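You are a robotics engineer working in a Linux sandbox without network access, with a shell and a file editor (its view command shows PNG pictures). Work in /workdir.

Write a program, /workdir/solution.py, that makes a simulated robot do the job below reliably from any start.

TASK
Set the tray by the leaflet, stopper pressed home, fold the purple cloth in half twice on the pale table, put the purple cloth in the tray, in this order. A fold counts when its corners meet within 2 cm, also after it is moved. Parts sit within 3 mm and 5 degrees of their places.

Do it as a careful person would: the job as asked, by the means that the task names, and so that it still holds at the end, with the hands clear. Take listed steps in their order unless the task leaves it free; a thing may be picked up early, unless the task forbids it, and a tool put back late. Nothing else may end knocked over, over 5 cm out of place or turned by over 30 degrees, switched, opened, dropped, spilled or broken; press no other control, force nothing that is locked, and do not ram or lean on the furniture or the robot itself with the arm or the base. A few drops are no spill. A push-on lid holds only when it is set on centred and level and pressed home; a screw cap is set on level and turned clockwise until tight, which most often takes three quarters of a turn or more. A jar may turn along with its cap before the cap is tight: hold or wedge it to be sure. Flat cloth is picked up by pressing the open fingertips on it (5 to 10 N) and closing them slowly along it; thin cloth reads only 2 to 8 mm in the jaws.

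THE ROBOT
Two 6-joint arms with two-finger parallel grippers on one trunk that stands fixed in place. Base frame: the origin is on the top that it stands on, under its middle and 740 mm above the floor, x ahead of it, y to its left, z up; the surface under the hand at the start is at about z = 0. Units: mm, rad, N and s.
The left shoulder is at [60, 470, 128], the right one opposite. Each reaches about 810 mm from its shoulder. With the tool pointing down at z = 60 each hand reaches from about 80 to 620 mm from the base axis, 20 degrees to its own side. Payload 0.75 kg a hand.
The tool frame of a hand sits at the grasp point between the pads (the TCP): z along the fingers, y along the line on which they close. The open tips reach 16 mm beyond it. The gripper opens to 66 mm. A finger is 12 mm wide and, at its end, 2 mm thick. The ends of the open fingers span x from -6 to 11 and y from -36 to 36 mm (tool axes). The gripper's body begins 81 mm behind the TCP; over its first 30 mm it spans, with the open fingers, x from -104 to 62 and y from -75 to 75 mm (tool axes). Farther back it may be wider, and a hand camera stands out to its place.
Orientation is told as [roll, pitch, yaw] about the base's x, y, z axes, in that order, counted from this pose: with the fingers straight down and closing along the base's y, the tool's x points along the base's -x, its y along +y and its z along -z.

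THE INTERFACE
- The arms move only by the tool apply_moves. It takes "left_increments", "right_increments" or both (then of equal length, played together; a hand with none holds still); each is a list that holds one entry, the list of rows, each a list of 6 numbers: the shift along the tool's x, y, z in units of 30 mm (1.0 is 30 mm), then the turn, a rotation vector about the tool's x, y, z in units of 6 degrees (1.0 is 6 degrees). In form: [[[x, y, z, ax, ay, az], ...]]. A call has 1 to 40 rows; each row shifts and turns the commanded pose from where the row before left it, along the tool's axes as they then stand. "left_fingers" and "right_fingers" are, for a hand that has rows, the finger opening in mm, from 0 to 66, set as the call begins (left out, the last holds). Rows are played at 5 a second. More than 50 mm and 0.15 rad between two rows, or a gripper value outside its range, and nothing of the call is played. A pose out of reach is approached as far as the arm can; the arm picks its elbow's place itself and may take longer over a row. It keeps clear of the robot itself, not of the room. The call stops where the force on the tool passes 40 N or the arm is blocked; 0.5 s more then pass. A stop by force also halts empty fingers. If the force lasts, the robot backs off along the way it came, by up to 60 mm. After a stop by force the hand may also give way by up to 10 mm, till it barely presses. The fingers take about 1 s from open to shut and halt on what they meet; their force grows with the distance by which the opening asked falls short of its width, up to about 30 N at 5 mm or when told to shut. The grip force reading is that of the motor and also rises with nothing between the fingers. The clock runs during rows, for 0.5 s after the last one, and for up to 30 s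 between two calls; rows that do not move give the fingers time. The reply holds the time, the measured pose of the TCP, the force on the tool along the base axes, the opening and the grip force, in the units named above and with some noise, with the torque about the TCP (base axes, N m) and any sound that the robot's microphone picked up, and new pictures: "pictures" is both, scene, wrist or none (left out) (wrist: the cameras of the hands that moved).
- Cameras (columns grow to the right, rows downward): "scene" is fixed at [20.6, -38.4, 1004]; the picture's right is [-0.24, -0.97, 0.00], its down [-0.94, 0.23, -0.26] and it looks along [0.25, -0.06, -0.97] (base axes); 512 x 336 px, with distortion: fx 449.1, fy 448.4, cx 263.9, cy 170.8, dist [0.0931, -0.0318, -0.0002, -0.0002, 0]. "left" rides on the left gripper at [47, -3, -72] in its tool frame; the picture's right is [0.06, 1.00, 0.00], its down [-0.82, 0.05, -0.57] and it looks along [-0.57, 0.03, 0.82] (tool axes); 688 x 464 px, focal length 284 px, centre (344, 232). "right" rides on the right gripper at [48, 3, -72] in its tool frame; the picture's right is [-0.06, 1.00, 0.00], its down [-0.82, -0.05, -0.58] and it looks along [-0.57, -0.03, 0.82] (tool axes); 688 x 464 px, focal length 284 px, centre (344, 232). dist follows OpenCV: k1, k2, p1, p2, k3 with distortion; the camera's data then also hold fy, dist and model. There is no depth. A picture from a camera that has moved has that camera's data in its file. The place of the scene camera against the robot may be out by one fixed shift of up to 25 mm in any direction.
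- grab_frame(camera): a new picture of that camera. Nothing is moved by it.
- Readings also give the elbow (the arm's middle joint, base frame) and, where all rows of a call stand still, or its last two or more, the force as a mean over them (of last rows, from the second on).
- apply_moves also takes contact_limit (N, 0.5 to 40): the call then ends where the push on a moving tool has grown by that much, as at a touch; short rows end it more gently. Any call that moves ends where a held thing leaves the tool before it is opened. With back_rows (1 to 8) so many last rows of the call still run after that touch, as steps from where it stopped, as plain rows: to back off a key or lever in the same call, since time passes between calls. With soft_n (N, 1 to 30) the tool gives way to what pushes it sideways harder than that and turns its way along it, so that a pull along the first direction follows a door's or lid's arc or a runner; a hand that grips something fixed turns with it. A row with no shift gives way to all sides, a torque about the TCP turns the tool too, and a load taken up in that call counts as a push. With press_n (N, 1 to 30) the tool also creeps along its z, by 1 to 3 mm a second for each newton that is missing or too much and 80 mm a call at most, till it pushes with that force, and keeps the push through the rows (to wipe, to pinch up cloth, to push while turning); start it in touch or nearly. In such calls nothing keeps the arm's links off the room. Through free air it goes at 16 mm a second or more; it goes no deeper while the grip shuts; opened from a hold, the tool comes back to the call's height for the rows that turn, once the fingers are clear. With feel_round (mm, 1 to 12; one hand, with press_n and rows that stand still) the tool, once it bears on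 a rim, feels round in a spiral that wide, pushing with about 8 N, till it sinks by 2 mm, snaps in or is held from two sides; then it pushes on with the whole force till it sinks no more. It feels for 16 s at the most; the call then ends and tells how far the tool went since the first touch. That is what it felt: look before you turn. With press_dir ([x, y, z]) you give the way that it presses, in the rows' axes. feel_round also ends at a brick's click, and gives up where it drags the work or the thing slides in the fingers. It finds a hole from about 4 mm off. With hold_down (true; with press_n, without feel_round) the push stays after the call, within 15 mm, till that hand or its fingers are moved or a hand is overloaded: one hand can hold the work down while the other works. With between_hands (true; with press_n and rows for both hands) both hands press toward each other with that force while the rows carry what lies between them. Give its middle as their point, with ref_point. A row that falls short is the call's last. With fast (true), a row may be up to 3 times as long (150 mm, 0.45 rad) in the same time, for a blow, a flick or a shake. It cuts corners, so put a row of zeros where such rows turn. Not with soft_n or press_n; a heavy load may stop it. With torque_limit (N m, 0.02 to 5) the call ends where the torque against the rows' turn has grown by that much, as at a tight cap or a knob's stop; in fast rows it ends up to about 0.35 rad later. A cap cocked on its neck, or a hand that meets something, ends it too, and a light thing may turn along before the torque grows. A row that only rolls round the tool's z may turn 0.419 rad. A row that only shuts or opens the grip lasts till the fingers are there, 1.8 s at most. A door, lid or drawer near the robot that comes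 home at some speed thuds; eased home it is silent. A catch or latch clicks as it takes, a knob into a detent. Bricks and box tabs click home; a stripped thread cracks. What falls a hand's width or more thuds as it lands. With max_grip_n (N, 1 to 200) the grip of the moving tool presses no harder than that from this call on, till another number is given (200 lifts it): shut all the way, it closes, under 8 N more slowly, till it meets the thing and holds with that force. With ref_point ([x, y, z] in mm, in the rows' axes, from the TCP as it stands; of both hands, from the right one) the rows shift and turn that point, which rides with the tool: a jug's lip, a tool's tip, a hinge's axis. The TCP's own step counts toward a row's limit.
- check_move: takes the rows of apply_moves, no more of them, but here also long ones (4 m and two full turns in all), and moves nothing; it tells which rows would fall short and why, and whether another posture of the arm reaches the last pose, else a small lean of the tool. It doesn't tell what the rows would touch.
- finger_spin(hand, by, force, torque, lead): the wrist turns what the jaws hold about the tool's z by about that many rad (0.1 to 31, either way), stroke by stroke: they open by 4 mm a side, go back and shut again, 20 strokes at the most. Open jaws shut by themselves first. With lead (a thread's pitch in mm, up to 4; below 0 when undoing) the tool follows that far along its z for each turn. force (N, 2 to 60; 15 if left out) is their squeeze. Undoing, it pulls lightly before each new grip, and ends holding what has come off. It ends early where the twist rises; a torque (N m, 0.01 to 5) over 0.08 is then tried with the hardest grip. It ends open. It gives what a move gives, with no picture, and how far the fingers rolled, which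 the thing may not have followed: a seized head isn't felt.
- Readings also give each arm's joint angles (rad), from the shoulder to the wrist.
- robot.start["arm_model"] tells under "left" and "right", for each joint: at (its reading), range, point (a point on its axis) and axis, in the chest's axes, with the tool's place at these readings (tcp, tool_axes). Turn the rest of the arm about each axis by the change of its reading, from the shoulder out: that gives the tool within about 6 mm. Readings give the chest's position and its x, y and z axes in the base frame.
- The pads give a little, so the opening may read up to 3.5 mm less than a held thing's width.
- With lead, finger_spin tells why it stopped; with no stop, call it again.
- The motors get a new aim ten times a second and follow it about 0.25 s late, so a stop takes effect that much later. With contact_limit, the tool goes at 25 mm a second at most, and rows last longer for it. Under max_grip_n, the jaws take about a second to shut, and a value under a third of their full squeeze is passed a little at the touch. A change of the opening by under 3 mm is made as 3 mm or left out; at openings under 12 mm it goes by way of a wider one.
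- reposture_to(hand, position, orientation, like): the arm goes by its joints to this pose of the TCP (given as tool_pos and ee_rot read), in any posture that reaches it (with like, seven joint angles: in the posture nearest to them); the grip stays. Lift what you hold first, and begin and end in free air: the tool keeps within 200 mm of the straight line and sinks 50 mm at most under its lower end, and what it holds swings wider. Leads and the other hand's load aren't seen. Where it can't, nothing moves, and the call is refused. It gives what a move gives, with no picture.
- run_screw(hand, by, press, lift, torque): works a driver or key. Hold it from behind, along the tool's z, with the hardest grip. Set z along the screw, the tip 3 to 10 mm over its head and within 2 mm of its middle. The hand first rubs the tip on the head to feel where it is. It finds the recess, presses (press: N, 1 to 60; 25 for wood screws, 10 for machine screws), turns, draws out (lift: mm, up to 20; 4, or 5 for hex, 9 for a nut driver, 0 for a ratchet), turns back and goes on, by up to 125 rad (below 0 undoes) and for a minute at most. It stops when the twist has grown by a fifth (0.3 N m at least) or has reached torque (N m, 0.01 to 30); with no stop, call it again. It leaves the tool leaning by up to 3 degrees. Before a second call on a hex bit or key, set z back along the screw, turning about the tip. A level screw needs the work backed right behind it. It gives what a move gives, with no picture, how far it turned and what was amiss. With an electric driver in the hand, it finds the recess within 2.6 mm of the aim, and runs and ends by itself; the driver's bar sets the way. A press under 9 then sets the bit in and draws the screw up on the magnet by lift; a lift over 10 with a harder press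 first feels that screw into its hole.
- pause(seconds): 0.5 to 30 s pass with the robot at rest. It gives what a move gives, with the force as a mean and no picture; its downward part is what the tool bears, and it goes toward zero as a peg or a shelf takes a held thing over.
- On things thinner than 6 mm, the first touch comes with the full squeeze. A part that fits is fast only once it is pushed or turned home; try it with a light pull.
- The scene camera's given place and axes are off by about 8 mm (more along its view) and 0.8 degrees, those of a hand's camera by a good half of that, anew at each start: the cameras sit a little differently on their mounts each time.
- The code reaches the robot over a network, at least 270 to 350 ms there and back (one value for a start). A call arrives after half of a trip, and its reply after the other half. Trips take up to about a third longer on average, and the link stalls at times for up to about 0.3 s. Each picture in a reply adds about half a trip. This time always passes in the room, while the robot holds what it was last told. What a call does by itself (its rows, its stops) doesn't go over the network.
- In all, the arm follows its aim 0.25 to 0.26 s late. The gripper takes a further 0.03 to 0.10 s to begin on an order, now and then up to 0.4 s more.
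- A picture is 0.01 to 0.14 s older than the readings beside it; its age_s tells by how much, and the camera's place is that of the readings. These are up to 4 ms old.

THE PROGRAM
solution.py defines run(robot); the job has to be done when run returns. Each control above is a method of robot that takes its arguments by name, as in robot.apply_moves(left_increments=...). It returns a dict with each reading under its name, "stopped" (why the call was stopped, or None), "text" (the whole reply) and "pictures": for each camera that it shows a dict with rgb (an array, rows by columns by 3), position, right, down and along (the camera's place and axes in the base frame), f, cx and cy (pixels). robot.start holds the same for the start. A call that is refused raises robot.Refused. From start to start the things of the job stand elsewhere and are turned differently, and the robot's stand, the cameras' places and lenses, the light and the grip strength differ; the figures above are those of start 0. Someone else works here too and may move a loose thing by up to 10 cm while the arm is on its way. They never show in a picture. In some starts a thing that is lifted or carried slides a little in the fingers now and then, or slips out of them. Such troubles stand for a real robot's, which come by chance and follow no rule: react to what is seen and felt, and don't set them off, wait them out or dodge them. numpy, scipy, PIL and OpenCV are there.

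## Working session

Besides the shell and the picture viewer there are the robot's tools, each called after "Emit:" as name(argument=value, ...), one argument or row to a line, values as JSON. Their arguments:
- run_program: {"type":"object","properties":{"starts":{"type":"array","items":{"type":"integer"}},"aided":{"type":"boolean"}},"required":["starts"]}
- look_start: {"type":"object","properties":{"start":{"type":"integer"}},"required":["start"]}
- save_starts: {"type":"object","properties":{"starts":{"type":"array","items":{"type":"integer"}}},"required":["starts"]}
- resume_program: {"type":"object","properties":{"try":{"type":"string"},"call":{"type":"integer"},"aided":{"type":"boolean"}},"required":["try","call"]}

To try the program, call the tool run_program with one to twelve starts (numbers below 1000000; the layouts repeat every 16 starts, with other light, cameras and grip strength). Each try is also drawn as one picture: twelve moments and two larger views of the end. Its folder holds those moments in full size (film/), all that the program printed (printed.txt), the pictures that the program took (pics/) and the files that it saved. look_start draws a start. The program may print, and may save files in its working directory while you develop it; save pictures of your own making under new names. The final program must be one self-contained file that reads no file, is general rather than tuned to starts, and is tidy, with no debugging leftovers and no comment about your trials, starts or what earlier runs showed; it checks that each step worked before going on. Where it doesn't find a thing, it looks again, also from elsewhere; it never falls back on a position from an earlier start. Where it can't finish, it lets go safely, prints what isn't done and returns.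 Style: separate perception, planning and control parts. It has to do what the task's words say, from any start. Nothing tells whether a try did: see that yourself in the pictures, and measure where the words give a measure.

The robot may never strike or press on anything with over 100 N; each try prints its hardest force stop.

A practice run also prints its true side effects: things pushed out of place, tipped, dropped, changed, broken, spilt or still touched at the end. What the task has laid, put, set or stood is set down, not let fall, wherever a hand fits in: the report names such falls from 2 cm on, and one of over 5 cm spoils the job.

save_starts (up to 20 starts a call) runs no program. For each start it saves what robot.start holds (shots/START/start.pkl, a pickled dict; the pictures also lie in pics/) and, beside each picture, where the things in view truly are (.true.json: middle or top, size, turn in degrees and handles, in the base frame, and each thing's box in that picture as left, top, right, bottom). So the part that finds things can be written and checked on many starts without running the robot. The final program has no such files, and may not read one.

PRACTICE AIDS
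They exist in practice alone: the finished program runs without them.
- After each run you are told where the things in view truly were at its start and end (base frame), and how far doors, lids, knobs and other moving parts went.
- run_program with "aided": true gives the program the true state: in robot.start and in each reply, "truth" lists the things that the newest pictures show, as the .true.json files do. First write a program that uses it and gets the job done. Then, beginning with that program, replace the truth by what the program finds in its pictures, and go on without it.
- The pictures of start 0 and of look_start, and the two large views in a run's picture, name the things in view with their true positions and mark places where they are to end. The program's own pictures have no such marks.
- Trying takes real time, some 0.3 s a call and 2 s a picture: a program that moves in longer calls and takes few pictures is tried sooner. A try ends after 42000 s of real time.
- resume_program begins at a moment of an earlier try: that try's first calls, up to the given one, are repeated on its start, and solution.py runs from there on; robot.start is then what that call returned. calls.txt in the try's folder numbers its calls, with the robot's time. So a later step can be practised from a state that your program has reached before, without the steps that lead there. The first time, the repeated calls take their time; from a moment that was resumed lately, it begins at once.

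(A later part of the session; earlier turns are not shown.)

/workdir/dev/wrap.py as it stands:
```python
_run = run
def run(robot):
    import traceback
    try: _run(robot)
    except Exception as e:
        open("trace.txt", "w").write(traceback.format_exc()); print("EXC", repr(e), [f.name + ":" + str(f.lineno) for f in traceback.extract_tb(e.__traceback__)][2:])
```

View /workdir/v/a.png

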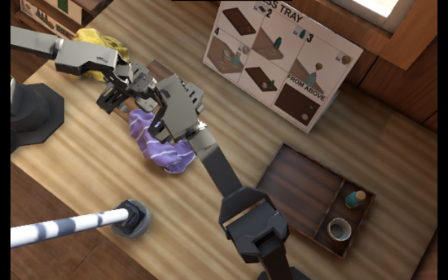

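```bash
cd /workdir && cat build.sh && wc -l src/*.py dev/*.py | tail -80 && cat src/75_cloth_work.py
```

```text
#!/bin/sh
# usage: build.sh dev/main.py  (dev build)
cd /workdir; cat src/[0-8]*.py "$1" dev/wrap.py > solution.py; python3 -m py_compile solution.py
     4 dev/c2.py
    16 dev/c3.py
    15 dev/col.py
    43 dev/collect.py
    29 dev/common.py
     7 dev/dc1.py
     7 dev/dc2.py
     8 dev/dc3.py
     9 dev/dc4.py
    58 dev/dry.py
    59 dev/dryc.py
     7 dev/dx.py
    38 dev/e1.py
    14 dev/e10.py
    16 dev/e11.py
    14 dev/e12.py
    10 dev/e12b.py
    16 dev/e13.py
    16 dev/e13b.py
    17 dev/e14.py
     9 dev/e15.py
    17 dev/e2.py
    15 dev/e3.py
     9 dev/e4.py
    17 dev/e5.py
    25 dev/e6.py
     8 dev/e7.py
    18 dev/e8.py
    20 dev/e9.py
     5 dev/ed.py
    12 dev/f1.py
    19 dev/f2.py
     7 dev/f3.py
    10 dev/f4.py
    11 dev/f5.py
     4 dev/f6.py
    10 dev/f7.py
     4 dev/g1.py
    18 dev/g2.py
    18 dev/g3.py
    13 dev/g4.py
    14 dev/g5.py
    16 dev/g6.py
    11 dev/g7.py
    12 dev/g8.py
     8 dev/g9.py
    17 dev/h1.py
    39 dev/k0.py
    51 dev/lib.py
    13 dev/pst.py
     6 dev/r1.py
    21 dev/s2.py
     7 dev/sumr.py
    29 dev/t1.py
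    13 dev/t10.py
    10 dev/t11.py
    14 dev/t12.py
     7 dev/t13.py
    15 dev/t14.py
    27 dev/t2.py
    25 dev/t3.py
    13 dev/t4.py
    20 dev/t5.py
    10 dev/t6.py
    12 dev/t7.py
    22 dev/t8.py
     5 dev/t9.py
    12 dev/ta.py
    12 dev/tb.py
    14 dev/tl.py
     6 dev/wrap.py
     5 dev/x1.py
    18 dev/x2.py
    29 dev/x3.py
    18 dev/x4.py
    43 dev/x5.py
     7 dev/x6.py
    31 dev/x7.py
     9 dev/x8.py
  4543 total
# =============================================================================
# Control: the cloth
# =============================================================================

class Rumpled(Setback):
    """The cloth has to be spread anew. Its argument is the view that shows this."""


@dataclass
class Hold:
    """A hand's pinch on the cloth."""
    axes: np.ndarray    # of the hand when it pinched
    body: float         # heading from the pinch into the cloth at that time
    span: float         # the opening for letting go

    def axes_for(self, body):
        """The hand's axes at which the cloth leaves the pinch toward a heading."""
        return turn((body - self.body) * UP) @ self.axes


class ClothWork:
    """Spreads the cloth, folds it twice and lays it in the tray."""

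    def __init__(self, crew):
        self.crew, self.rig, self.arms, self.room = crew, crew.rig, crew.arms, crew.room
        self.holds = {}
        self.misses = 0

    @property
    def centre(self):
        return work_centre(self.room)

    # ---- looking -------------------------------------------------------------

    def overview(self):
        """The cloth from above, from four places over the work area."""
        views, (x, y) = [], self.centre
        self.rise(HANDS)
        for ahead in (-70, 60):
            self.rig.move({hand: Pose(np.array([x + ahead, y + 150 * side, 245]),
                                      hand_axes(-side * np.pi / 2, 0.08)) for hand, side in SIDE.items()},
                          fingers=dict.fromkeys(HANDS, FULL_OPEN), rest=2, pictures="wrist")
            views += [self.rig.picture(hand) for hand in HANDS]
        [keep(v, "over") for v in views]; show_top(TopView(views), "Tover"); say("overview", cl())  #D
        return TopView(views)

    def wide_view(self):
        """The cloth wherever it lies."""
        self.crew.park(*HANDS)
        return TopView(self.crew.look_round(SURVEY))

    def close_view(self, hand, xy, yaw, height=120):
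        """The cloth round a place, from one hand."""
        pose = leaning(self.room, self.arms[hand], at(xy - 25 * along(yaw), height), hand_axes(yaw))
        return TopView([self.crew.look(hand, pose, opening=FULL_OPEN)], self.room.level(xy) + 1.5)

    def tray_view(self):
        """The cloth in the tray, looking along each of its four edges from straight above."""
        box, views = self.room.compartment, []
        for quarter, aside in ((0, 70), (0, -70), (1, 80), (1, -80)):
            yaw = wrap(box.yaw, np.pi / 2) + quarter * np.pi / 2
            xy = box.centre - 30 * along(yaw) + aside * along(yaw + np.pi / 2)
            stand = leaning(self.room, self.arms["right"], at(xy, 170), hand_axes(yaw))
            views.append(self.crew.look("right", stand, opening=FULL_OPEN))
        return TopView(views, TRAY_FLOOR + 2.5, True)

    # ---- handling ------------------------------------------------------------

    def rise(self, hands, level=110):
        low = {hand: raised(self.arms[hand], self.arms[hand].pose, level) for hand in hands
               if self.arms[hand].pose.p[2] < level - 10}
        if low:
            self.rig.move(low)

    def touch_down(self, poses, span):
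        """Presses open finger tips on the cloth. Returns the poses that are then commanded."""
        def lifted(heights):
            return {hand: pose.shifted(heights[hand] * UP) for hand, pose in poses.items()}

        self.rig.move({hand: route(self.room, self.arms[hand], pose, hand_points(span))
                       for hand, pose in lifted(dict.fromkeys(poses, 60)).items()},
                      fingers=dict.fromkeys(poses, span))
        self.rig.move(lifted(dict.fromkeys(poses, 25)))
        self.rig.settle(lifted(dict.fromkeys(poses, 25)), 1.0, 2)
        depths = dict.fromkeys(poses, -1.5)
        for _ in range(5):
            pressed = lifted(depths)
            self.rig.move(pressed, step=10, touching=True)
            lags = {hand: self.arms[hand].pose.p[2] - pressed[hand].p[2] for hand in poses}
            light = [hand for hand in poses
                     if lags[hand] < 2 or lags[hand] < 5.5 and self.arms[hand].force[2] < 6]
            if not light:
                break
            for hand in light:
                depths[hand] -= max(3.2 - lags[hand], 1.5)
        return pressed

    def lift_off(self, poses):
        """Lifts shut fingers just clear of the table. Returns the hands that hold cloth."""
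        for _ in range(3):
            if not self.rig.move({hand: pose.shifted(10 * UP) for hand, pose in poses.items()}, step=8,
                                 rest=4, fingers=dict.fromkeys(poses, 0), touching=True):
                break
        for hand in poses:
            self.arms[hand].rebase(None, None)
        return [hand for hand in poses if self.arms[hand].opening > 1.0]

    def pinch(self, poses, span):
        """Pinches the cloth up with one hand or both. Returns the hands that hold it."""
        self.touch_down(poses, span)
        t0 = DEV["clock"]; down = [(self.arms[h].tips - poses[h].apply(TIPS), self.arms[h].force[2]) for h in poses]  #D
        self.rig.fingers(dict.fromkeys(poses, 0), rows=2)
        first = [self.arms[h].opening for h in poses]  #D
        holding = self.lift_off(poses)
        say("pinch", list(poses), span, down, DEV["clock"] - t0, first, [self.arms[h].opening for h in poses])  #D
        return holding

    def take(self, hand, xy, body, at_tip, prefer=None):
        """Looks closely and pinches the cloth at a tip, across the line that halves it, or near xy."""
        arm = self.arms[hand]
        for span in (40, 44, 50, 56):
            yaw = pinch_pose(self.room, arm, xy + 25 * at_tip * along(body), body, prefer)[1]
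            top = self.close_view(hand, xy + 25 * at_tip * along(body), yaw)
            if at_tip:
                xy = top.tip(-along(body), xy)
            spot = top.pinch_spot(xy + TIP_INSET * at_tip * along(body), body, span, 5 if at_tip else 7)
            show_top(top, "aim", [spot], box=(max(0, int(xy[0]) - 90), max(0, int(xy[0]) - 90) + 180, int(xy[1]) - 90, int(xy[1]) + 90))  #D
            if finger_room(self.room, spot, body, span) < 10:
                break
            pose, prefer = pinch_pose(self.room, arm, spot, body, yaw)
            if self.pinch({hand: pose}, span):
                self.holds[hand] = Hold(hand_axes(prefer), body, span)
                return
        raise Setback("the cloth cannot be pinched up")

    def carry(self, paths, bodies, step=20, rest=1, tilts=None):
        """Moves the pinches through points; the cloth is to leave them toward the given headings."""
        self.rig.move({hand: [leaning(self.room, self.arms[hand], point, tilt @ self.holds[hand].axes_for(body))
                              for point, body, tilt in zip(points, np.broadcast_to(bodies[hand], len(points)),
                                                           tilts or itertools.repeat(np.eye(3)))]
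                       for hand, points in paths.items()}, step=step, rest=rest)
        say("holding", [(h, self.arms[h].opening, self.arms[h].grip) for h in paths])  #D
        if any(self.arms[hand].opening < 1.0 for hand in paths):
            raise Setback("the cloth has slipped out of the fingers")

    def drape(self, folds, width):
        """Lifts the crease that the hands hold `width` apart, lays the cloth down by it and lets go."""
        left, right = (self.arms[hand].tips[:2] for hand in HANDS)
        plan = plan_drape(self.room, folds)
        lifts, lays = plan.stations((left + right) / 2, heading(left - right))
        for stations, step, rest in ((lifts, 20, 5), (lays, 15, 1)):
            self.carry({hand: [station.tips(side, width) for station in stations]
                        for hand, side in SIDE.items()},
                       {hand: [station.across + np.pi * (side > 0) for station in stations]
                        for hand, side in SIDE.items()}, step, rest, [station.tilt for station in stations])
            say("hung" if rest > 1 else "laid", folds, self.arms["left"].tips, cl()); rest > 1 and scene(self.rig, "hung")  #D
        if plan.tilt:
            self.release(HANDS, False)
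        else:
            self.stroke_down(HANDS, plan.way)

    def stroke_down(self, hands, way):
        """Lets go of a crease that has been laid, and strokes it flat toward a heading."""
        arms = {hand: self.arms[hand] for hand in hands}
        self.rig.fingers(dict.fromkeys(hands, 12), rows=2)
        self.rig.move({hand: leaning(self.room, arm, arm.tips + at(30 * along(way), 6), arm.pose.R)
                       for hand, arm in arms.items()}, step=10, touching=True)
        self.draw_back(hands)

    def draw_back(self, hands):
        for hand in hands:
            del self.holds[hand]
        self.rig.move({hand: raised(self.arms[hand], backed_off(self.arms[hand].pose, 70), 0)
                       for hand in hands}, step=20)

    def release(self, hands, press=True):
        """Lets go and draws back; with `press`, the tips open along the table."""
        if press:
            self.rig.move({hand: tips_at(at(self.arms[hand].tips, 0.0), self.arms[hand].pose.R)
                           for hand in hands}, step=8, touching=True)
        self.rig.fingers({hand: self.holds[hand].span for hand in hands}, rows=2)
        self.draw_back(hands)

    def lay_aside(self):
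        """After a setback: lowers what the hands still hold over the work area, and lets go."""
        (x, y), self.holds = self.centre, {}
        holding = [hand for hand, arm in self.arms.items() if arm.shut and 0.6 < arm.opening < 14]
        try:
            if len(holding) == 1 and self.arms[holding[0]].tips[2] > 40:
                hand, arm = holding[0], self.arms[holding[0]]
                self.crew.park(OTHER[hand])
                axes, end = hand_axes(arm.pose.yaw), (x, y + 70 * SIDE[hand])
                points = at(arm.tips, max(arm.tips[2], 300)), at(end, 300), at(end, 50)
                self.rig.move({hand: [leaning(self.room, arm, point, axes) for point in points]}, step=20)
        except Setback:
            pass
        self.crew.put_everything_down()

    def move_off(self, part):
        """Lifts the heap off a part, or just away if the part is unknown, and lowers it elsewhere."""
        room, heap = self.room, self.room.cloth
        if not len(heap.base):
            raise Setback("the cloth cannot be seen")
        near = heap.base.mean(0) if part is None else part.centre[:2]
        spots = heap.base[(heap.distance(at_level(heap.base, 28)) < 2)
                          & (room.clearance(at_level(heap.base, 30)) > 28)]
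        xy = min(spots if len(spots) else heap.base, key=lambda spot: dist(spot, near))
        hand = "left" if xy[1] > -10 else "right"
        self.crew.park(OTHER[hand])
        line = heading(near - xy)
        try:
            pose, yaw = pinch_pose(room, self.arms[hand], xy, line)
        except Setback:
            line = self.arms[hand].bearing(xy)
            pose, yaw = pinch_pose(room, self.arms[hand], xy, line)
        if not (self.pinch({hand: pose}, 40) or self.pinch({hand: pose}, 50)):
            raise Setback("the cloth cannot be pinched up")
        self.holds[hand] = Hold(hand_axes(yaw), line, 44)
        places, gaps = room.free_spots((250, 400), (-140, 80), cloth=False)
        gaps = np.minimum(gaps, np.linalg.norm(places - near, axis=1) - 30)
        place = places[np.argmax(np.minimum(gaps, 130) + 0.15 * places[:, 0])]
        self.carry({hand: [at(xy, 160), at(xy, 340), at(place, 370)]}, {hand: line}, 20, 3)
        self.carry({hand: [at(place, 200), at(place, 55)]}, {hand: line})
        self.release([hand], False)

    # ---- spreading -----------------------------------------------------------

    def stretch_out(self, hand, hang=375):
        """Lays the cloth out in a line by one pinch. Returns a view, its far tip and its length."""
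        side, (x, y), arm = SIDE[hand], self.centre, self.arms[hand]
        body = {hand: -side * np.pi / 2}
        start, end = np.array([x - 30, y - side * 110]), np.array([x - 30, y + side * (hang - 75)])
        self.crew.park(OTHER[hand])
        lift = 300 if self.room.tray.aside(arm.tips) < -10 and arm.tips[2] < 35 else 120
        self.carry({hand: [at(arm.tips, lift), at((x - 30, y), hang + 45)]}, body, 30, 4)
        self.carry({hand: laying_path(start, end, hang, 50)}, body, 25)
        top = self.close_view(OTHER[hand], np.array([x - 30, y + side * 10]), side * np.pi / 2, 200)
        tip = top.far_tip(arm.tips[:2], body[hand])
        length = dist(tip, arm.tips[:2]) + 0.5 * arm.tips[2]
        show_top(top, "Tline", [tip]); say("line", hand, length, cl())  #D
        if side * tip[1] > 55 and length < min(hang - 60, 290):
            return self.stretch_out(hand, max(length + 30, 200))
        return top, tip, length

    def change_over(self, holder, taker, tip, body):
        """One hand lets go, and the same or the other takes the cloth by a tip. Returns the latter."""
        self.release([holder], False)
        self.crew.park(OTHER[taker])
        self.take(taker, tip, body, True)
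        return taker

    def lay_diagonal(self, hand):
        """Lays down the cloth that is held near two opposite corners, and frees one hand.

        Returns a view and the tip that the cloth trails, which is a corner between those two.
        """
        other, side, (x, y) = OTHER[hand], SIDE[hand], self.centre
        half = dist(self.arms[hand].tips, self.arms[other].tips) / 2
        lanes, bodies = {hand: y + side * half, other: y - side * half}, {hand: -side * 1.9, other: side * 2.4}
        self.carry({name: [at((x, lane), 260)] for name, lane in lanes.items()}, bodies, 25, 4)
        self.carry({name: laying_path(np.array([115, lanes[name]]), np.array([x + 130, lanes[name]]), 210, height)
                    for name, height in ((hand, 20), (other, 42))}, bodies)
        self.release([hand], False)
        top = self.close_view(hand, np.array([x - 70, y + side * 15]), -side * 0.6, 200)
        return top, top.tip((-1, 0))

    def spread(self, top):
        """Goes hand over hand until it holds a crease along the stripes, and lays the cloth open by it.

        The cloth hangs broad along only one of its diagonals; along the other, its tip doubles up.
        """
        grips = first_grips(self.room, self.arms, top)
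        if not grips:
            raise Setback("the cloth lies where the fingers cannot take it")
        first = grips[self.misses % len(grips)]
        hand, self.misses = first.hand, self.misses + 1
        show_top(top, "Tfirst", [first.xy]); say("SPREAD", self.misses, hand, first.xy, first.at_tip, len(grips), cl())  #D
        self.crew.park(OTHER[hand])
        self.take(hand, first.xy, first.body, first.at_tip)
        for _ in range(12):
            other = OTHER[hand]
            top, tip, length = self.stretch_out(hand)
            self.misses = 0
            grip = length > 315 and hem_grip(top, top.corner(tip), 0.0)
            if length > 315 and not grip:
                say("flank")  #D
                self.change_over(hand, hand, *top.flank(self.arms[hand].tips[:2], tip))
            elif not (grip and top.is_striped_along(grip[1], tip, 80)):
                hand = self.change_over(hand, other, tip, top.inward(tip, 60))
            else:
                self.take(other, *grip, False, grip[1])
                top, tip = self.lay_diagonal(hand)
                corner = top.corner(tip)
                grip = hem_grip(top, corner, SIDE[hand] * np.pi / 2)
                show_top(top, "Tpair", [corner.point]); say("pair", dist(corner.point, self.arms[other].tips[:2]), cl())  #D
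                if grip and 245 < dist(corner.point, self.arms[other].tips[:2]) < 310:
                    self.take(hand, *grip, False, grip[1])
                    return self.drape(0, CLOTH - 26)
                self.change_over(other, hand, tip, corner.bisector)
        raise Setback("no two corners of the cloth can be found")

    def stroke_out(self, hand, corner, gap):
        """Flattens a corner that is turned up: one finger pins the cloth, the other sweeps over it."""
        arm, outward = self.arms[hand], corner.bisector + np.pi
        pin = at(corner.point - (gap + 40) * along(outward), 0)
        axes = pinch_pose(self.room, arm, pin[:2], outward + np.pi / 2)[0].R
        poses = {opening: straddle(axes, pin, outward, opening, 3) for opening in (18, 30, 42, 54, FULL_OPEN)}
        push = self.touch_down({hand: poses[18]}, 18)[hand].p - poses.pop(18).p
        for opening, pose in poses.items():
            self.rig.move({hand: pose.shifted(push)}, fingers={hand: opening}, touching=True)
            say("stroke", self.arms[hand].opening, self.arms[hand].tips - at(corner.point, 0), self.arms[hand].force)  #D
        self.rig.move({hand: backed_off(arm.pose, 30)}, step=15, touching=True)
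        arm.rebase(None, None)
        keep(self.rig.look(hand), "stroked"); say("stroked", cl())  #D

    def open_view(self):
        """An overview of the cloth lying open. It folds well only if the first fold runs along the stripes."""
        top = self.overview()
        if not (top.opened and top.is_striped_along(np.pi / 2, top.opened.centre, 150)):
            raise Rumpled(top)
        return top

    def smooth(self):
        """Turns the open cloth over until the near hem and the one on the flap have both been seen clean."""
        flap_is_clean = False
        for turns in range(6):
            top = self.open_view()
            for hand, ear in top.ears().items():
                self.stroke_out(hand, ear, top.gap(ear.point))
            if top.ears():
                top = self.open_view()
            if top.ears() and turns > 1:
                break
            if flap_is_clean and top.hem_is_clean() and top.opened.size[0] > CLOTH - FLAP - 9:
                return top
            if self.fold(top, top.opened, 0):
                flap_is_clean = top.hem_is_clean()
        else:
            top = self.overview()
        raise Rumpled(top)

    # ---- folding and stowing -------------------------------------------------

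    def still_there(self, top, poses):
        """Brings the hands over their poses and looks whether the cloth lies as it did."""
        self.rig.move({hand: pose.shifted(60 * UP) for hand, pose in poses.items()}, pictures="wrist")
        [keep(self.rig.picture(hand), "hover") for hand in poses]  #D
        return TopView([self.rig.picture(hand) for hand in poses]).agrees_with(top)

    def take_crease(self, poses, bodies):
        """Pinches a single layer with both hands."""
        holding = self.pinch(poses, 44)
        if len(holding) < 2:
            holding += self.pinch({hand: pose for hand, pose in poses.items() if hand not in holding}, 48)
        self.holds = {hand: Hold(poses[hand].R, bodies[hand], 44) for hand in holding}

    def take_ridge(self, poses, bodies):
        """Takes two layers with both hands.

        Only where the layers are joined does a pinch get both. Lifted there, they rise into a
        ridge, which the other hand clamps at its foot.
        """
        first = closed_side(self.room)
        second = OTHER[first]
        if not (self.pinch({first: poses[first]}, 50) or self.pinch({first: poses[first]}, 50)):
            return
        self.holds[first] = Hold(poses[first].R, bodies[first], 14)
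        ridge = sloping(poses, first)
        self.rig.move({first: ridge[first], second: ridge[second].shifted(40 * UP)}, step=10)
        for height, opening in ((5, 56), (11, 30), (17, 16), (22, 0)):
            lifted = {hand: pose.shifted(height * UP) for hand, pose in ridge.items()}
            self.rig.move(lifted, step=10 if opening > 50 else 2, fingers={second: opening}, touching=True)
            keep(self.rig.look(second), "tent"); say("tent", self.arms[first].opening, self.arms[second].opening, cl())  #D
        self.rig.fingers({second: 0}, rows=2)
        if self.arms[second].opening > 1.0:
            self.holds[second] = Hold(poses[second].R, bodies[second], 14)
        keep(self.rig.look(first), "two")  #D

    def fold(self, top, sheet, folds):
        """Lays the cloth anew so that it has so many folds; with none, it is turned over.

        Returns False if it has been left lying, because it was moved or a pinch has failed.
        """
        ends = crease_ends(self.room, top, sheet, folds)
        poses = crease_poses(self.room, self.arms, ends)
        for hand, pose in poses.items():
            self.crew.travel(hand, pose.shifted((0, SIDE[hand] * 110, 90)), opening=FULL_OPEN)
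        if self.still_there(top, poses):
            take = self.take_crease if folds < 2 else self.take_ridge
            take(poses, {hand: heading(ends[OTHER[hand]] - ends[hand]) for hand in HANDS})
        taken = len(self.holds) == 2
        if taken:
            self.drape(folds, dist(*ends.values()) - 2)
        elif self.holds:
            self.release(list(self.holds))
        self.rig.move({hand: raised(arm, arm.pose.shifted((0, SIDE[hand] * 100, 0)), 130)
                       for hand, arm in self.arms.items()})
        return taken

    def scoop(self, pose, outward, span):
        """Clamps all layers of a fold: the inner finger stays put and the outer one sweeps the edge up."""
        arm = self.arms["right"]
        anchor, lead = pose.apply(TIPS)[:2] - span / 2 * along(outward), 0.0
        down = self.touch_down({"right": pose}, span)["right"]
        for opening in np.linspace(span, 14, 5)[1:]:
            goal = down.shifted(at(((opening - span) / 2 - lead) * along(outward), 0))
            self.rig.move({"right": goal}, fingers={"right": opening}, touching=True)
            creep = (arm.tips[:2] - anchor) @ along(outward) - arm.opening / 2
            lead = np.clip(lead + 0.7 * creep, -4, 6)
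            say("step", arm.opening, creep, arm.tips[2], arm.force)  #D
        goal = goal.shifted(at(-4 * along(outward), 0))
        self.rig.move({"right": goal}, fingers={"right": 0}, touching=True, rest=4)
        self.rig.fingers({"right": 0}, rows=2)
        self.lift_off({"right": arm.pose})
        keep(self.rig.look("right"), "scoop"); say("scooped", arm.opening, spread(), cl())  #D

    def stow(self, top, sheet, depth):
        """Carries the packet by its last fold into the tray. Returns False if it is still on the table."""
        arm, span, outward = self.arms["right"], depth + 9, sheet.yaw
        pose, yaw = scoop_pose(self.room, arm, top.edge(sheet.centre, along(outward)), outward, depth, span)
        self.crew.park("left")
        self.crew.travel("right", pose.shifted(70 * UP), opening=FULL_OPEN)
        if not self.still_there(top, {"right": pose}):
            return False
        self.scoop(pose, outward, span)
        self.holds["right"] = Hold(hand_axes(yaw), outward + np.pi, 14)
        if not 1.9 < arm.opening < 5.6:
            self.stroke_down(["right"], outward)
            return False
        path, ways = stowing_path(self.room, arm.tips[:2], outward)
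        self.carry({"right": path}, {"right": ways + np.pi}, 14)
        keep(self.rig.look("right"), "scoop"); say("over", spread(), cl())  #D
        self.stroke_down(["right"], ways[-1])
        return True

    def is_stowed(self):
        """Whether the cloth lies within the compartment, with the outline of a good double fold."""
        top = self.tray_view()
        show_top(top, "Ttray", box=(40, 560, -520, 230)); say("tray", cl())  #D
        return bool(top.folded(2)) and self.room.compartment.aside(top.outline).max() < 3

    def fold_and_stow(self, before_stowing):
        """Folds the open cloth twice and lays it in the tray, looking at it after each step."""
        folds, depths = 0, [26, 22, 29]
        top = self.smooth()
        sheet = top.opened
        for _ in range(8):
            if folds < 2:
                folds += self.fold(top, sheet, folds + 1)
            else:
                before_stowing()
                if self.stow(top, sheet, depths.pop(0)):
                    if self.is_stowed():
                        return
                    raise Setback("the cloth does not lie well in the tray")
            top = self.overview()
            sheet = top.folded(folds) if folds else top.opened and top.hem_is_clean() and top.opened
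            if not sheet or not depths:
                break
        raise Rumpled(top)

    def do(self, before_stowing):
        """Starts afresh from spreading until the folded cloth is seen in the tray."""
        top = None
        for _ in range(24):
            if DEV["clock"] > DEV["until"]: break  #D
            self.room.cloth = None
            try:
                self.spread(top or self.wide_view())
                self.fold_and_stow(before_stowing)
                say("DONE", spread())  #D
                if DEV["clock"] < DEV["again"]: top = None; continue  #D
                return
            except Rumpled as rumpled:
                top = rumpled.args[0]
            except Setback:
                say("SETBACK", sys.exc_info()[1])  #D
                self.lay_aside()
                top = None
        raise Unfinished("the cloth is not folded twice and in the tray")
```

```bash
cd /workdir && cat src/45_cloth_planning.py src/30_cloth_seeing.py
```

```text
# =============================================================================
# Planning: the cloth
# =============================================================================

TILT = 0.7          # how far the hands lean when they lay four layers, which a sharp bend would shift
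TIP_INSET = 34.0    # of a pinch from the tip that it is to lift
SLOPE = 0.35        # of the ridge that rises behind a lifted pinch


def work_centre(room):
    """The middle of the free stretch of table on which the cloth is spread."""
    centres = lattice([min(275.0, room.leaflet.foot - 195)], np.arange(-140.0, 80.0, 5.0))
    points = at_level(centres[:, None] + lattice(*[np.linspace(-0.5, 0.5, 7) * CLOTH] * 2), 5)
    gaps = np.minimum(room.tray.distance(points), room.board.distance(points) + 10).min(1)
    return centres[np.argmax(np.minimum(gaps, 45) - 0.1 * np.abs(centres[:, 1]))]


def leaning(room, arm, point, axes):
    """The tool pose with the tips at a point, swung from `axes` no more than reach and room ask."""
    best, best_gap, bearing = None, -np.inf, arm.bearing(point)
    for lean in np.arange(0.0, 1.5, 0.05):
        for toward in (bearing, bearing + np.pi, heading(-point), 0.0)[:4 if 0 < lean < 0.7 else 1]:
            pose = tips_at(point, turn(lean * at(along(toward - np.pi / 2), 0)) @ axes)
            if arm.margin(pose) > 0.11:
                gap = room.clearance(pose.apply(HAND_BODY)).min()
                if gap > 20:
                    return pose
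                if gap > best_gap + 2:
                    best, best_gap = pose, gap
    if best_gap < 3:
        raise Setback(f"the {arm.name} hand cannot reach {np.round(point)}")
    return best


def pinch_pose(room, arm, xy, line, prefer=None):
    """The pose for a pinch at xy with the tool's x along a line, of the two ways round the better.

    Returns it with its yaw.
    """
    prefer = arm.bearing(xy) if prefer is None else prefer
    nearest = prefer + wrap(line - prefer, np.pi)
    level = max(room.level(xy + aside * along(line + np.pi / 2)) for aside in (-22, 0, 22))
    for yaw in (nearest, nearest - np.pi * np.sign(nearest - arm.bearing(xy))):
        for lean in np.arange(0.0, 0.9, 0.05):
            toward = yaw + np.pi * (np.cos(yaw - arm.bearing(xy)) < 0)
            pose = tips_at(at(xy, level), hand_axes(yaw, lean, toward))
            if (min(arm.margin(pose), arm.margin(pose.shifted(70 * UP))) > 0.1
                    and room.clearance(pose.apply(HAND_BODY)).min() > 10):
                return pose, yaw
    raise Setback(f"the {arm.name} hand cannot pinch at {np.round(xy)}")


def finger_room(room, xy, line, span):
    """The room round both open tips of a pinch: on the table, on the board or in the compartment."""
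    feet = xy + np.outer((-0.5, 0, 0.5), span * along(line + np.pi / 2))
    return np.maximum(room.clearance(at_level(feet, 18), board=False), -room.compartment.aside(feet)).min()


@dataclass
class FirstGrip:
    hand: str
    xy: np.ndarray
    body: float
    at_tip: bool


def first_grips(room, arms, top):
    """Places at which cloth in any state can be lifted: clean corners first, then tips, then any.

    A corner that is tucked under comes before all: spread from there, it ends up turned upward.
    """
    for hand, ear in top.ears().items():
        return [FirstGrip(hand, ear.point, ear.bisector, True)]
    middle, choices = work_centre(room), []
    tips = [top.tip(along(angle)) for angle in np.radians(np.arange(0, 360, 15))]
    tips = [tip for k, tip in enumerate(tips) if k == 0 or dist(tip, tips[k - 1]) > 12]
    inner = top.spots[top.sample(top.depth, top.spots) > min(22, 0.8 * top.depth.max())]
    places = [(tip, top.inward(tip, 60), True) for tip in tips]
    places += [(spot, room.tray.yaw + quarter * np.pi / 2, False)
               for spot in inner[::len(inner) // 40 + 1] for quarter in (0, 1)]
    for xy, body, at_tip in places:
        hand = "left" if xy[1] > middle[1] else "right"
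        spot = xy + TIP_INSET * at_tip * along(body)
        gap = finger_room(room, spot, body, 44)
        if gap < 12 + 8 * at_tip:
            continue
        try:
            pose = pinch_pose(room, arms[hand], spot, body)[0]
        except Setback:
            continue
        merit = (at_tip + 2 * (at_tip and top.is_corner(xy)) - angle_between(pose.R[:, 2], -UP)
                 - dist(spot, middle + (0, 80 * SIDE[hand])) / 300 + min(gap, 30) / 20)
        choices.append((merit, FirstGrip(hand, xy, body, at_tip)))
    return [grip for _, grip in sorted(choices, key=lambda choice: -choice[0])]


def hem_grip(top, corner, toward):
    """The place for a flap's crease on one hem of a corner, and the heading from it into the cloth.

    None if that hem does not lie straight.
    """
    way, inward = corner.hem(toward)
    line = corner.point + (FLAP + np.arange(-20, 21, 4))[:, None] * along(way)
    say("hem", top.sample(top.depth, line), top.sample(top.depth, [corner.point]))  #D
    if np.abs(top.sample(top.depth, line)).max() > 8:
        return None
    return corner.point + FLAP * along(way), inward


def laying_path(start, end, length, height, brush=45):
    """Points for laying down what hangs `length` below the tips, from `start` to `end`.

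    The hem is brushed along the table first, so that it trails and does not curl under.
    """
    way = end - start
    first = min(1 - (length - brush - height + 12) / np.linalg.norm(way), 0.5)
    shares = [0, *np.linspace(first, 1, 6)]
    heights = [length + 8, *np.linspace(length - brush, height, 6)]
    return [at(start, length + 30)] + [at(start + share * way, z) for share, z in zip(shares, heights)]


def sweeping_path(start, end, length, height):
    """Like a laying path, but arched, so that a curled hem is dragged open from its first touch on."""
    drops = np.array([0, 0.06, 0.14, 0.24, 0.4, 0.6, 0.8, 1])
    return [at(start, length + 30)] + [at(end + (1 - drop) ** 2.6 * (start - end), length + drop * (height - length))
                                       for drop in drops]


def tilting(way, angle):
    """The turn that leans a hand toward the way in which it lays, so that its fingers trail."""
    return turn(angle * at(along(way + np.pi / 2), 0))


@dataclass
class Station:
    """A place on the way of a crease that both hands hold."""
    middle: np.ndarray
    across: float       # heading from the right hand to the left
    tilt: np.ndarray

    def tips(self, side, width):
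        return self.middle + at(side * width / 2 * along(self.across), 0)


@dataclass
class Drape:
    """Both hands lift a crease by its ends, and lay what hangs from it down along a path."""
    path: list
    across: float
    tilt: float = 0.0

    @property
    def way(self):
        return heading((self.path[-1] - self.path[0])[:2])

    def stations(self, middle, across):
        """The stations on the way up from where the crease lies, and those on the way down."""
        lays = self.path[1:] + [self.path[-1] + at(18 * along(self.way), -2)]
        lifts = [at(middle, 70), *np.linspace(at(middle, self.path[0][2] + 15), self.path[0], 7)]
        headings = across + np.linspace(-1 / 6, 1, 8).clip(0) * wrap(self.across - across)
        return ([Station(point, turned, np.eye(3)) for point, turned in zip(lifts, headings)],
                [Station(point, self.across, tilting(self.way, self.tilt * (k > 0)))
                 for k, point in enumerate(lays)])


def closed_side(room):
    """The side toward which the first fold is laid."""
    return "left" if work_centre(room)[1] > -25 else "right"


def plan_drape(room, folds):
    """How the cloth is laid that is to have so many folds.

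    Open, it is laid ahead; then to one side; then ahead again.
    """
    centre, side = work_centre(room), SIDE[closed_side(room)]
    if folds == 0:
        return Drape(sweeping_path(np.array([85, centre[1]]), centre + (100, 0), CLOTH - 42, 8), np.pi / 2)
    if folds == 1:
        path = laying_path(centre - (0, 100 * side), centre + (0, 65 * side), CLOTH / 2 - 15, 8)
        return Drape(path, np.pi * (side < 0))
    return Drape(laying_path(centre - (150, 0), centre + (20, 0), CLOTH / 2 - 17, 12, 28), np.pi / 2, TILT)


def crease_ends(room, top, sheet, folds):
    """Where the hands pinch the crease that gives so many folds; for none, that of a flap."""
    ahead = (FLAP, CLOTH / 2, sheet.size[0] / 2)[folds] - sheet.size[0] / 2
    ends = {}
    for hand, side in SIDE.items():
        outward = along(sheet.yaw + side * np.pi / 2)
        inset = 10 if folds < 2 else 8 if hand == closed_side(room) else 23
        ends[hand] = top.edge(sheet.point(ahead, 0), outward) - inset * outward
    show_top(top, "Tends", list(ends.values()))  #D
    return ends


def crease_poses(room, arms, ends):
    """Poses for pinching both ends of a crease. Hands that are close together lean apart."""
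    poses = {}
    for hand, xy in ends.items():
        inward = heading(ends[OTHER[hand]] - xy)
        if dist(*ends.values()) > 235:
            poses[hand] = pinch_pose(room, arms[hand], xy, inward, inward)[0]
        else:
            twist = wrap(inward + np.pi - arms[hand].bearing(xy - (45, 0)))
            yaw = inward + np.pi - twist + np.clip(twist, -2.85, 2.85)
            poses[hand] = tips_at(at(xy, 0), hand_axes(yaw, 0.35, yaw + np.pi))
    return poses


def sloping(poses, high):
    """The poses at the ends of a crease when one end has been lifted, as though all were one piece."""
    top, foot = (poses[hand].apply(TIPS) for hand in (high, OTHER[high]))
    slope, lifted = tilting(heading(foot - top), SLOPE), top + dist(top, foot) * np.sin(SLOPE) * UP
    return {hand: Pose(lifted + slope @ (pose.p - top), slope @ pose.R) for hand, pose in poses.items()}


def straddle(axes, pin, outward, opening, rise):
    """The pose with one finger tip at `pin` and the other `opening` farther out and `rise` higher."""
    slope = tilting(outward, -rise / opening)
    return tips_at(pin + slope @ at(opening / 2 * along(outward), 0), slope @ axes)


def scoop_pose(room, arm, edge, outward, depth, span):
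    """The pose that has one finger tip `depth` within an edge and the other, a little lower, outside.

    Returns it with its yaw.
    """
    xy = edge + (span / 2 - depth) * along(outward)
    pose, yaw = pinch_pose(room, arm, xy, outward + np.pi / 2)
    return tips_at(at(xy, 1.5), turn(4 / span * at(along(outward + np.pi / 2), 0)) @ pose.R), yaw


def stowing_path(room, start, way):
    """Points for drawing the packet by its last fold over the rim, and the headings that it takes on."""
    box = room.compartment
    ends = [start, start + 70 * along(way), box.point(-220, 0), box.point(-24, 0)]
    shares = np.linspace(0, 1, 14)[1:, None]
    curve = sum(weight * shares ** k * (1 - shares) ** (3 - k) * end
                for k, (weight, end) in enumerate(zip((1, 3, 3, 1), ends)))
    path = [at(xy, min(25 + 15 * k, 65)) for k, xy in enumerate(curve)]
    path += [at(box.point(26, 0), 30), at(box.point(52, 0), TRAY_FLOOR + 7)]
    tail, ways = start - 75 * along(way), []
    for point in path:
        ways.append(heading(point[:2] - tail))
        tail = point[:2] - 75 * along(ways[-1])
    return path, np.array(ways)


# =============================================================================
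# Perception: the cloth
# =============================================================================

CLOTH = 290.0       # the cloth's side
FLAP = 48.0         # the strip that is doubled over while the cloth hangs open between the hands
QUADRANTS = np.array([(1, 1), (-1, 1), (-1, -1), (1, -1)])


def grown(mask, radius):
    return ndimage.distance_transform_edt(~mask) <= radius if mask.any() else mask


def largest_patch(mask):
    labels, count = ndimage.label(mask)
    if not count:
        return mask
    return ndimage.binary_fill_holes(labels == np.argmax(np.bincount(labels.ravel())[1:]) + 1)


def cloth_pixels(view, dark_ground=False):
    """Masks of the purple cloth with its white stripes, and of bare wood."""
    red, blue, light = view.tints
    clear = view.clear
    purple = ndimage.binary_opening((blue > 0.24) & (red > -0.12) & (light > 45) & clear,
                                    iterations=2)
    cloth = grown(purple, 12) & (blue > 0.0) & (red > -0.15) & clear
    if dark_ground and purple.any():
        cloth &= light > np.where(purple, 0.4, 0.6) * np.median(light[purple])
    cloth = ndimage.binary_propagation(purple & cloth, mask=ndimage.binary_opening(cloth))
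    return cloth, clear & ~cloth & (dark_ground | (blue < -0.04) & (red > 0.04) & (light > 50))


def shirt_pixels(view):
    red, blue, light = view.tints
    yellow = ndimage.binary_opening((blue < -0.45) & (red < -0.55 * blue) & (light > 30), iterations=3)
    return grown(yellow, 8)


class Heap:
    """The space that a heap of cloth may take up: a mound over the footprint that the views show."""

    STEP = 8.0

    def __init__(self, views, masks, area, height, smoothing):
        xs, ys = np.arange(*area[:2], self.STEP), np.arange(*area[2:], self.STEP)
        spots = lattice(xs, ys)
        base = (vote(views, masks, at_level(spots, 3.0)) > 0.65).reshape(len(xs), len(ys))
        base = largest_patch(~grown(~grown(largest_patch(base), smoothing), smoothing))
        tops = np.minimum(10 + 1.3 * self.STEP * ndimage.distance_transform_edt(base), height) * base
        self.base = spots[base.ravel()]
        self.tree = cKDTree(np.concatenate([at_level(spots[tops.ravel() > z], z)
                                            for z in np.arange(3.0, height, self.STEP)]))

    def distance(self, points):
        return np.minimum(self.tree.query(points, distance_upper_bound=150)[0], 150) - self.STEP / 2


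@dataclass
class Corner:
    """The place where two hems meet at a right angle, or would if the tip were not curled."""
    point: np.ndarray
    bisector: float

    def hem(self, toward):
        """The headings along the hem that runs more toward a direction, and from it into the cloth."""
        side = np.sign(wrap(toward - self.bisector))
        return self.bisector + side * np.pi / 4, self.bisector - side * np.pi / 4


class TopView:
    """The cloth's outline on the table at one pixel per mm, carved from several views."""

    CORNER, SIZE = np.array([0.0, -520.0]), (600, 940)

    def __init__(self, views, level=1.5, dark_ground=False):
        grid = np.stack([*np.meshgrid(*map(np.arange, self.SIZE), indexing="ij")], -1) + self.CORNER
        grid = np.concatenate([grid, np.full(self.SIZE + (1,), level)], -1)
        cloth, bare = np.zeros(self.SIZE, np.float32), np.zeros(self.SIZE, np.float32)
        self.rgb, sharpest = np.zeros(self.SIZE + (3,), np.uint8), np.zeros(self.SIZE)
        for view in views:
            pixels = view.project(grid).astype(np.float32)
            masks = np.dstack([*cloth_pixels(view, dark_ground), view.clear]).astype(np.float32)
            masks = cv2.remap(masks, pixels, None, cv2.INTER_LINEAR)
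            weight = (view.camera.p[2] / np.sum((grid - view.camera.p) ** 2, -1) * 300) ** 2
            cloth += weight * masks[..., 0]
            bare += weight * masks[..., 1]
            better = weight * (masks[..., 2] > 0.99) > sharpest
            self.rgb[better] = cv2.remap(view.rgb, pixels, None, cv2.INTER_LINEAR)[better]
            sharpest[better] = weight[better]
        self.bare = bare > 0.6 * cloth + 1e-3
        self.cloth = largest_patch(ndimage.binary_opening((cloth > 0.01) & ~self.bare))
        self.depth = (ndimage.distance_transform_edt(self.cloth)
                      - ndimage.distance_transform_edt(~self.cloth))
        contours = cv2.findContours(self.cloth.astype(np.uint8), cv2.RETR_EXTERNAL,
                                    cv2.CHAIN_APPROX_NONE)[0]
        if not contours:
            raise Setback("the cloth cannot be seen")
        self.outline = max(contours, key=len)[:, 0, ::-1] + self.CORNER

    def sample(self, image, points):
        return ndimage.map_coordinates(image, (np.asarray(points, float) - self.CORNER).T, order=1)

    def gap(self, point):
        """How far a point lies outside the cloth."""
        return -self.sample(self.depth, [point])[0]

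    @cached_property
    def spots(self):
        return np.argwhere(self.cloth) + self.CORNER

    def agrees_with(self, earlier):
        """Whether the cloth still lies where an earlier view has shown it."""
        changed = self.bare & (earlier.depth > 7) | self.cloth & (earlier.depth < -9)
        say("changed", changed.sum())  #D
        return changed.sum() < 500

    def tip(self, direction, near=None, radius=45):
        """The outline's farthest point in a direction, if need be of those near a place."""
        points = self.outline
        if near is not None:
            points = points[np.linalg.norm(points - near, axis=1) < radius]
        if not len(points):
            raise Setback("the cloth is not where it should be")
        reach = points @ unit(direction)
        return points[reach > reach.max() - 1.0].mean(0)

    def far_tip(self, origin, toward):
        """The tip that lies farthest from a place toward a heading; a clean corner is preferred."""
        tips = [self.tip(along(toward + swerve)) for swerve in (0.0, -0.5, 0.5)]
        return max(tips, key=lambda tip: dist(tip, origin) + 25 * self.is_corner(tip))

    def flank(self, root, tip):
        """Where cloth that is stretched between two corners bulges most, and the heading into it."""
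        way = heading(tip - root)
        ahead, aside = along(way + np.array([0, np.pi / 2])) @ (self.outline - tip).T
        widest = np.argmax(np.abs(aside) - np.abs(ahead + 180))
        return self.outline[widest], way - np.sign(aside[widest]) * np.pi / 2

    def inward(self, point, radius=40):
        """The heading from a point of the outline into the cloth."""
        spots = self.spots - point
        return heading(spots[np.linalg.norm(spots, axis=1) < radius].mean(0))

    def is_corner(self, tip):
        """Whether the cloth fills a right angle at a tip, as a corner that is not curled does."""
        radii = np.linalg.norm(self.spots - tip, axis=1)
        angles = [np.sum((a <= radii) & (radii < b)) * 2 / (b * b - a * a) for a, b in ((12, 25), (25, 45))]
        say("angles", np.degrees(angles))  #D
        return all(80 < angle < 112 for angle in np.degrees(angles))

    def weave(self, point, radius):
        """The heading of the stripes round a point, to which all hems run parallel or square."""
        pale = ndimage.gaussian_filter(self.rgb[..., 1] / (self.rgb[..., 2] + 1.0), 1.5)
        spots = self.spots[np.linalg.norm(self.spots - point, axis=1) < radius]
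        spots = spots[self.sample(self.depth, spots) > 7]
        dx, dy = (self.sample(slope, spots) for slope in np.gradient(pale))
        return np.angle(-np.sum((dx + 1j * dy) ** 2)) / 2

    def is_striped_along(self, way, point, radius):
        return abs(wrap(self.weave(point, radius) - way, np.pi)) < np.pi / 4

    def corner(self, tip):
        """The corner at a tip of the outline."""
        inward = self.inward(tip, 60)
        bisector = inward + wrap(self.weave(tip, 80) + np.pi / 4 - inward, np.pi / 2)
        axes = along(bisector + np.array([np.pi / 4, -np.pi / 4]))
        points = self.outline[np.linalg.norm(self.outline - tip, axis=1) < 60]
        return Corner(np.percentile(points @ axes.T, 10, axis=0) @ axes, bisector)

    def edge(self, start, direction):
        """The last point of the cloth on a line from `start`."""
        line = start + np.arange(0, 260, 0.5)[:, None] * unit(direction)
        inside = np.flatnonzero(self.sample(self.depth, line) > 0.5)
        if not len(inside):
            raise Setback("the cloth is not where it should be")
        return line[inside[-1]]

    def pinch_spot(self, target, yaw, span, margin=5.0):
        """The place nearest to `target` where both open finger tips bear on cloth."""
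        offsets = lattice(np.arange(-70, 71), np.arange(-70, 71))
        spots = target + offsets[np.argsort(np.linalg.norm(offsets, axis=1))]
        for aside in (-1, 0, 1):
            foot = aside * (span / 2 + 1) * along(yaw + np.pi / 2)
            spots = spots[self.sample(self.depth, spots + foot) >= margin]
        if not len(spots):
            raise Setback("there is no place to pinch the cloth")
        return spots[0]

    def rectangle(self, size):
        """The rectangle of about a given size that runs along the most of the outline."""
        points = self.outline[::3]

        def score(rows, width):
            local = np.einsum("nmi,nji->nmj", points - rows[:, None, :2],
                              along(rows[:, 2:3] + np.array([0, np.pi / 2])))
            beyond = (np.abs(local) - rows[:, None, 3:] / 2).max(-1)
            return (np.exp(-(beyond / width) ** 2) - ramp(beyond, width, 4 * width)).mean(1)

        shifts = np.arange(-30, 31, 10)
        rows = lattice(*(c + shifts for c in self.spots.mean(0)), np.radians(np.arange(-45, 45, 5)), size[:1], size[1:])
        best = rows[np.argmax(score(rows, 10))]
        for width in (8, 4):
            best, support = climb(lambda rows: score(rows, width), best, [3, 3, 0.02, 4, 4], 4)
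        return Slab((*best[3:], 0), best[:2], best[2], support)

    def flaws(self, sheet):
        """How far the cloth falls short of a rectangle's corners, and misses points along its sides."""
        corners = np.array([sheet.point(*(sign * sheet.size[:2] / 2)) for sign in QUADRANTS])
        sides = np.linspace(corners, np.roll(corners, -1, 0), 21)[3:-3]
        return -self.sample(self.depth, corners), np.abs(self.sample(self.depth, sides.reshape(-1, 2))).reshape(-1, 4).T

    @cached_property
    def opened(self):
        """The cloth as a rectangle if it lies more or less open, with a flap at its far side; else None."""
        sheet = self.rectangle(np.array([len(self.spots) / CLOTH, CLOTH]))
        c, (l, n, r, _) = self.flaws(sheet); say("opened", sheet.centre, np.array(sheet.size[:2]), np.degrees(sheet.yaw), sheet.support, c, l[3:].max(), n.max(), r[:-3].max())  #D
        return sheet if sheet.size[0] > 195 and abs(sheet.size[1] - CLOTH) < 18 and sheet.support > 0.4 else None

    def ears(self):
        """The near corners of the open cloth that are turned in, by their side."""
        sheet = self.opened
        corners = {hand: Corner(sheet.point(-sheet.size[0] / 2, side * sheet.size[1] / 2),
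                                sheet.yaw - side * np.pi / 4) for hand, side in SIDE.items() if sheet}
        return {hand: corner for hand, corner in corners.items() if 9.5 < self.gap(corner.point) < 30}

    def hem_is_clean(self):
        """Whether the open cloth has a clean outline everywhere but at its flap."""
        corners, (left, near, right, _) = self.flaws(self.opened)
        return (corners[1:3].max() < 9.5 and max(*left[3:], *near, *right[:-3]) < 7.5
                and -9 < self.opened.size[1] - CLOTH < 12)

    def folded(self, folds):
        """The cloth as a rectangle, if it has the clean outline that so many folds give; else None.

        Layers that miss each other make a folded side too long, by half of what they miss.
        """
        halved = np.array([folds > 1, True])
        size = CLOTH / (1 + halved)
        sheet = self.rectangle(size)
        (corners, sides), excess = self.flaws(sheet), sheet.size[:2] - size
        say("sheet", folds, sheet.centre, excess, np.degrees(sheet.yaw), sheet.support, corners, sides.max(1), spread())  #D
        clean = corners.max() < 8 and sides.max() < 5.5 and sheet.support > 0.8
        return sheet if clean and np.all((-9 < excess) & (excess < np.where(halved, 8, 12))) else None
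```

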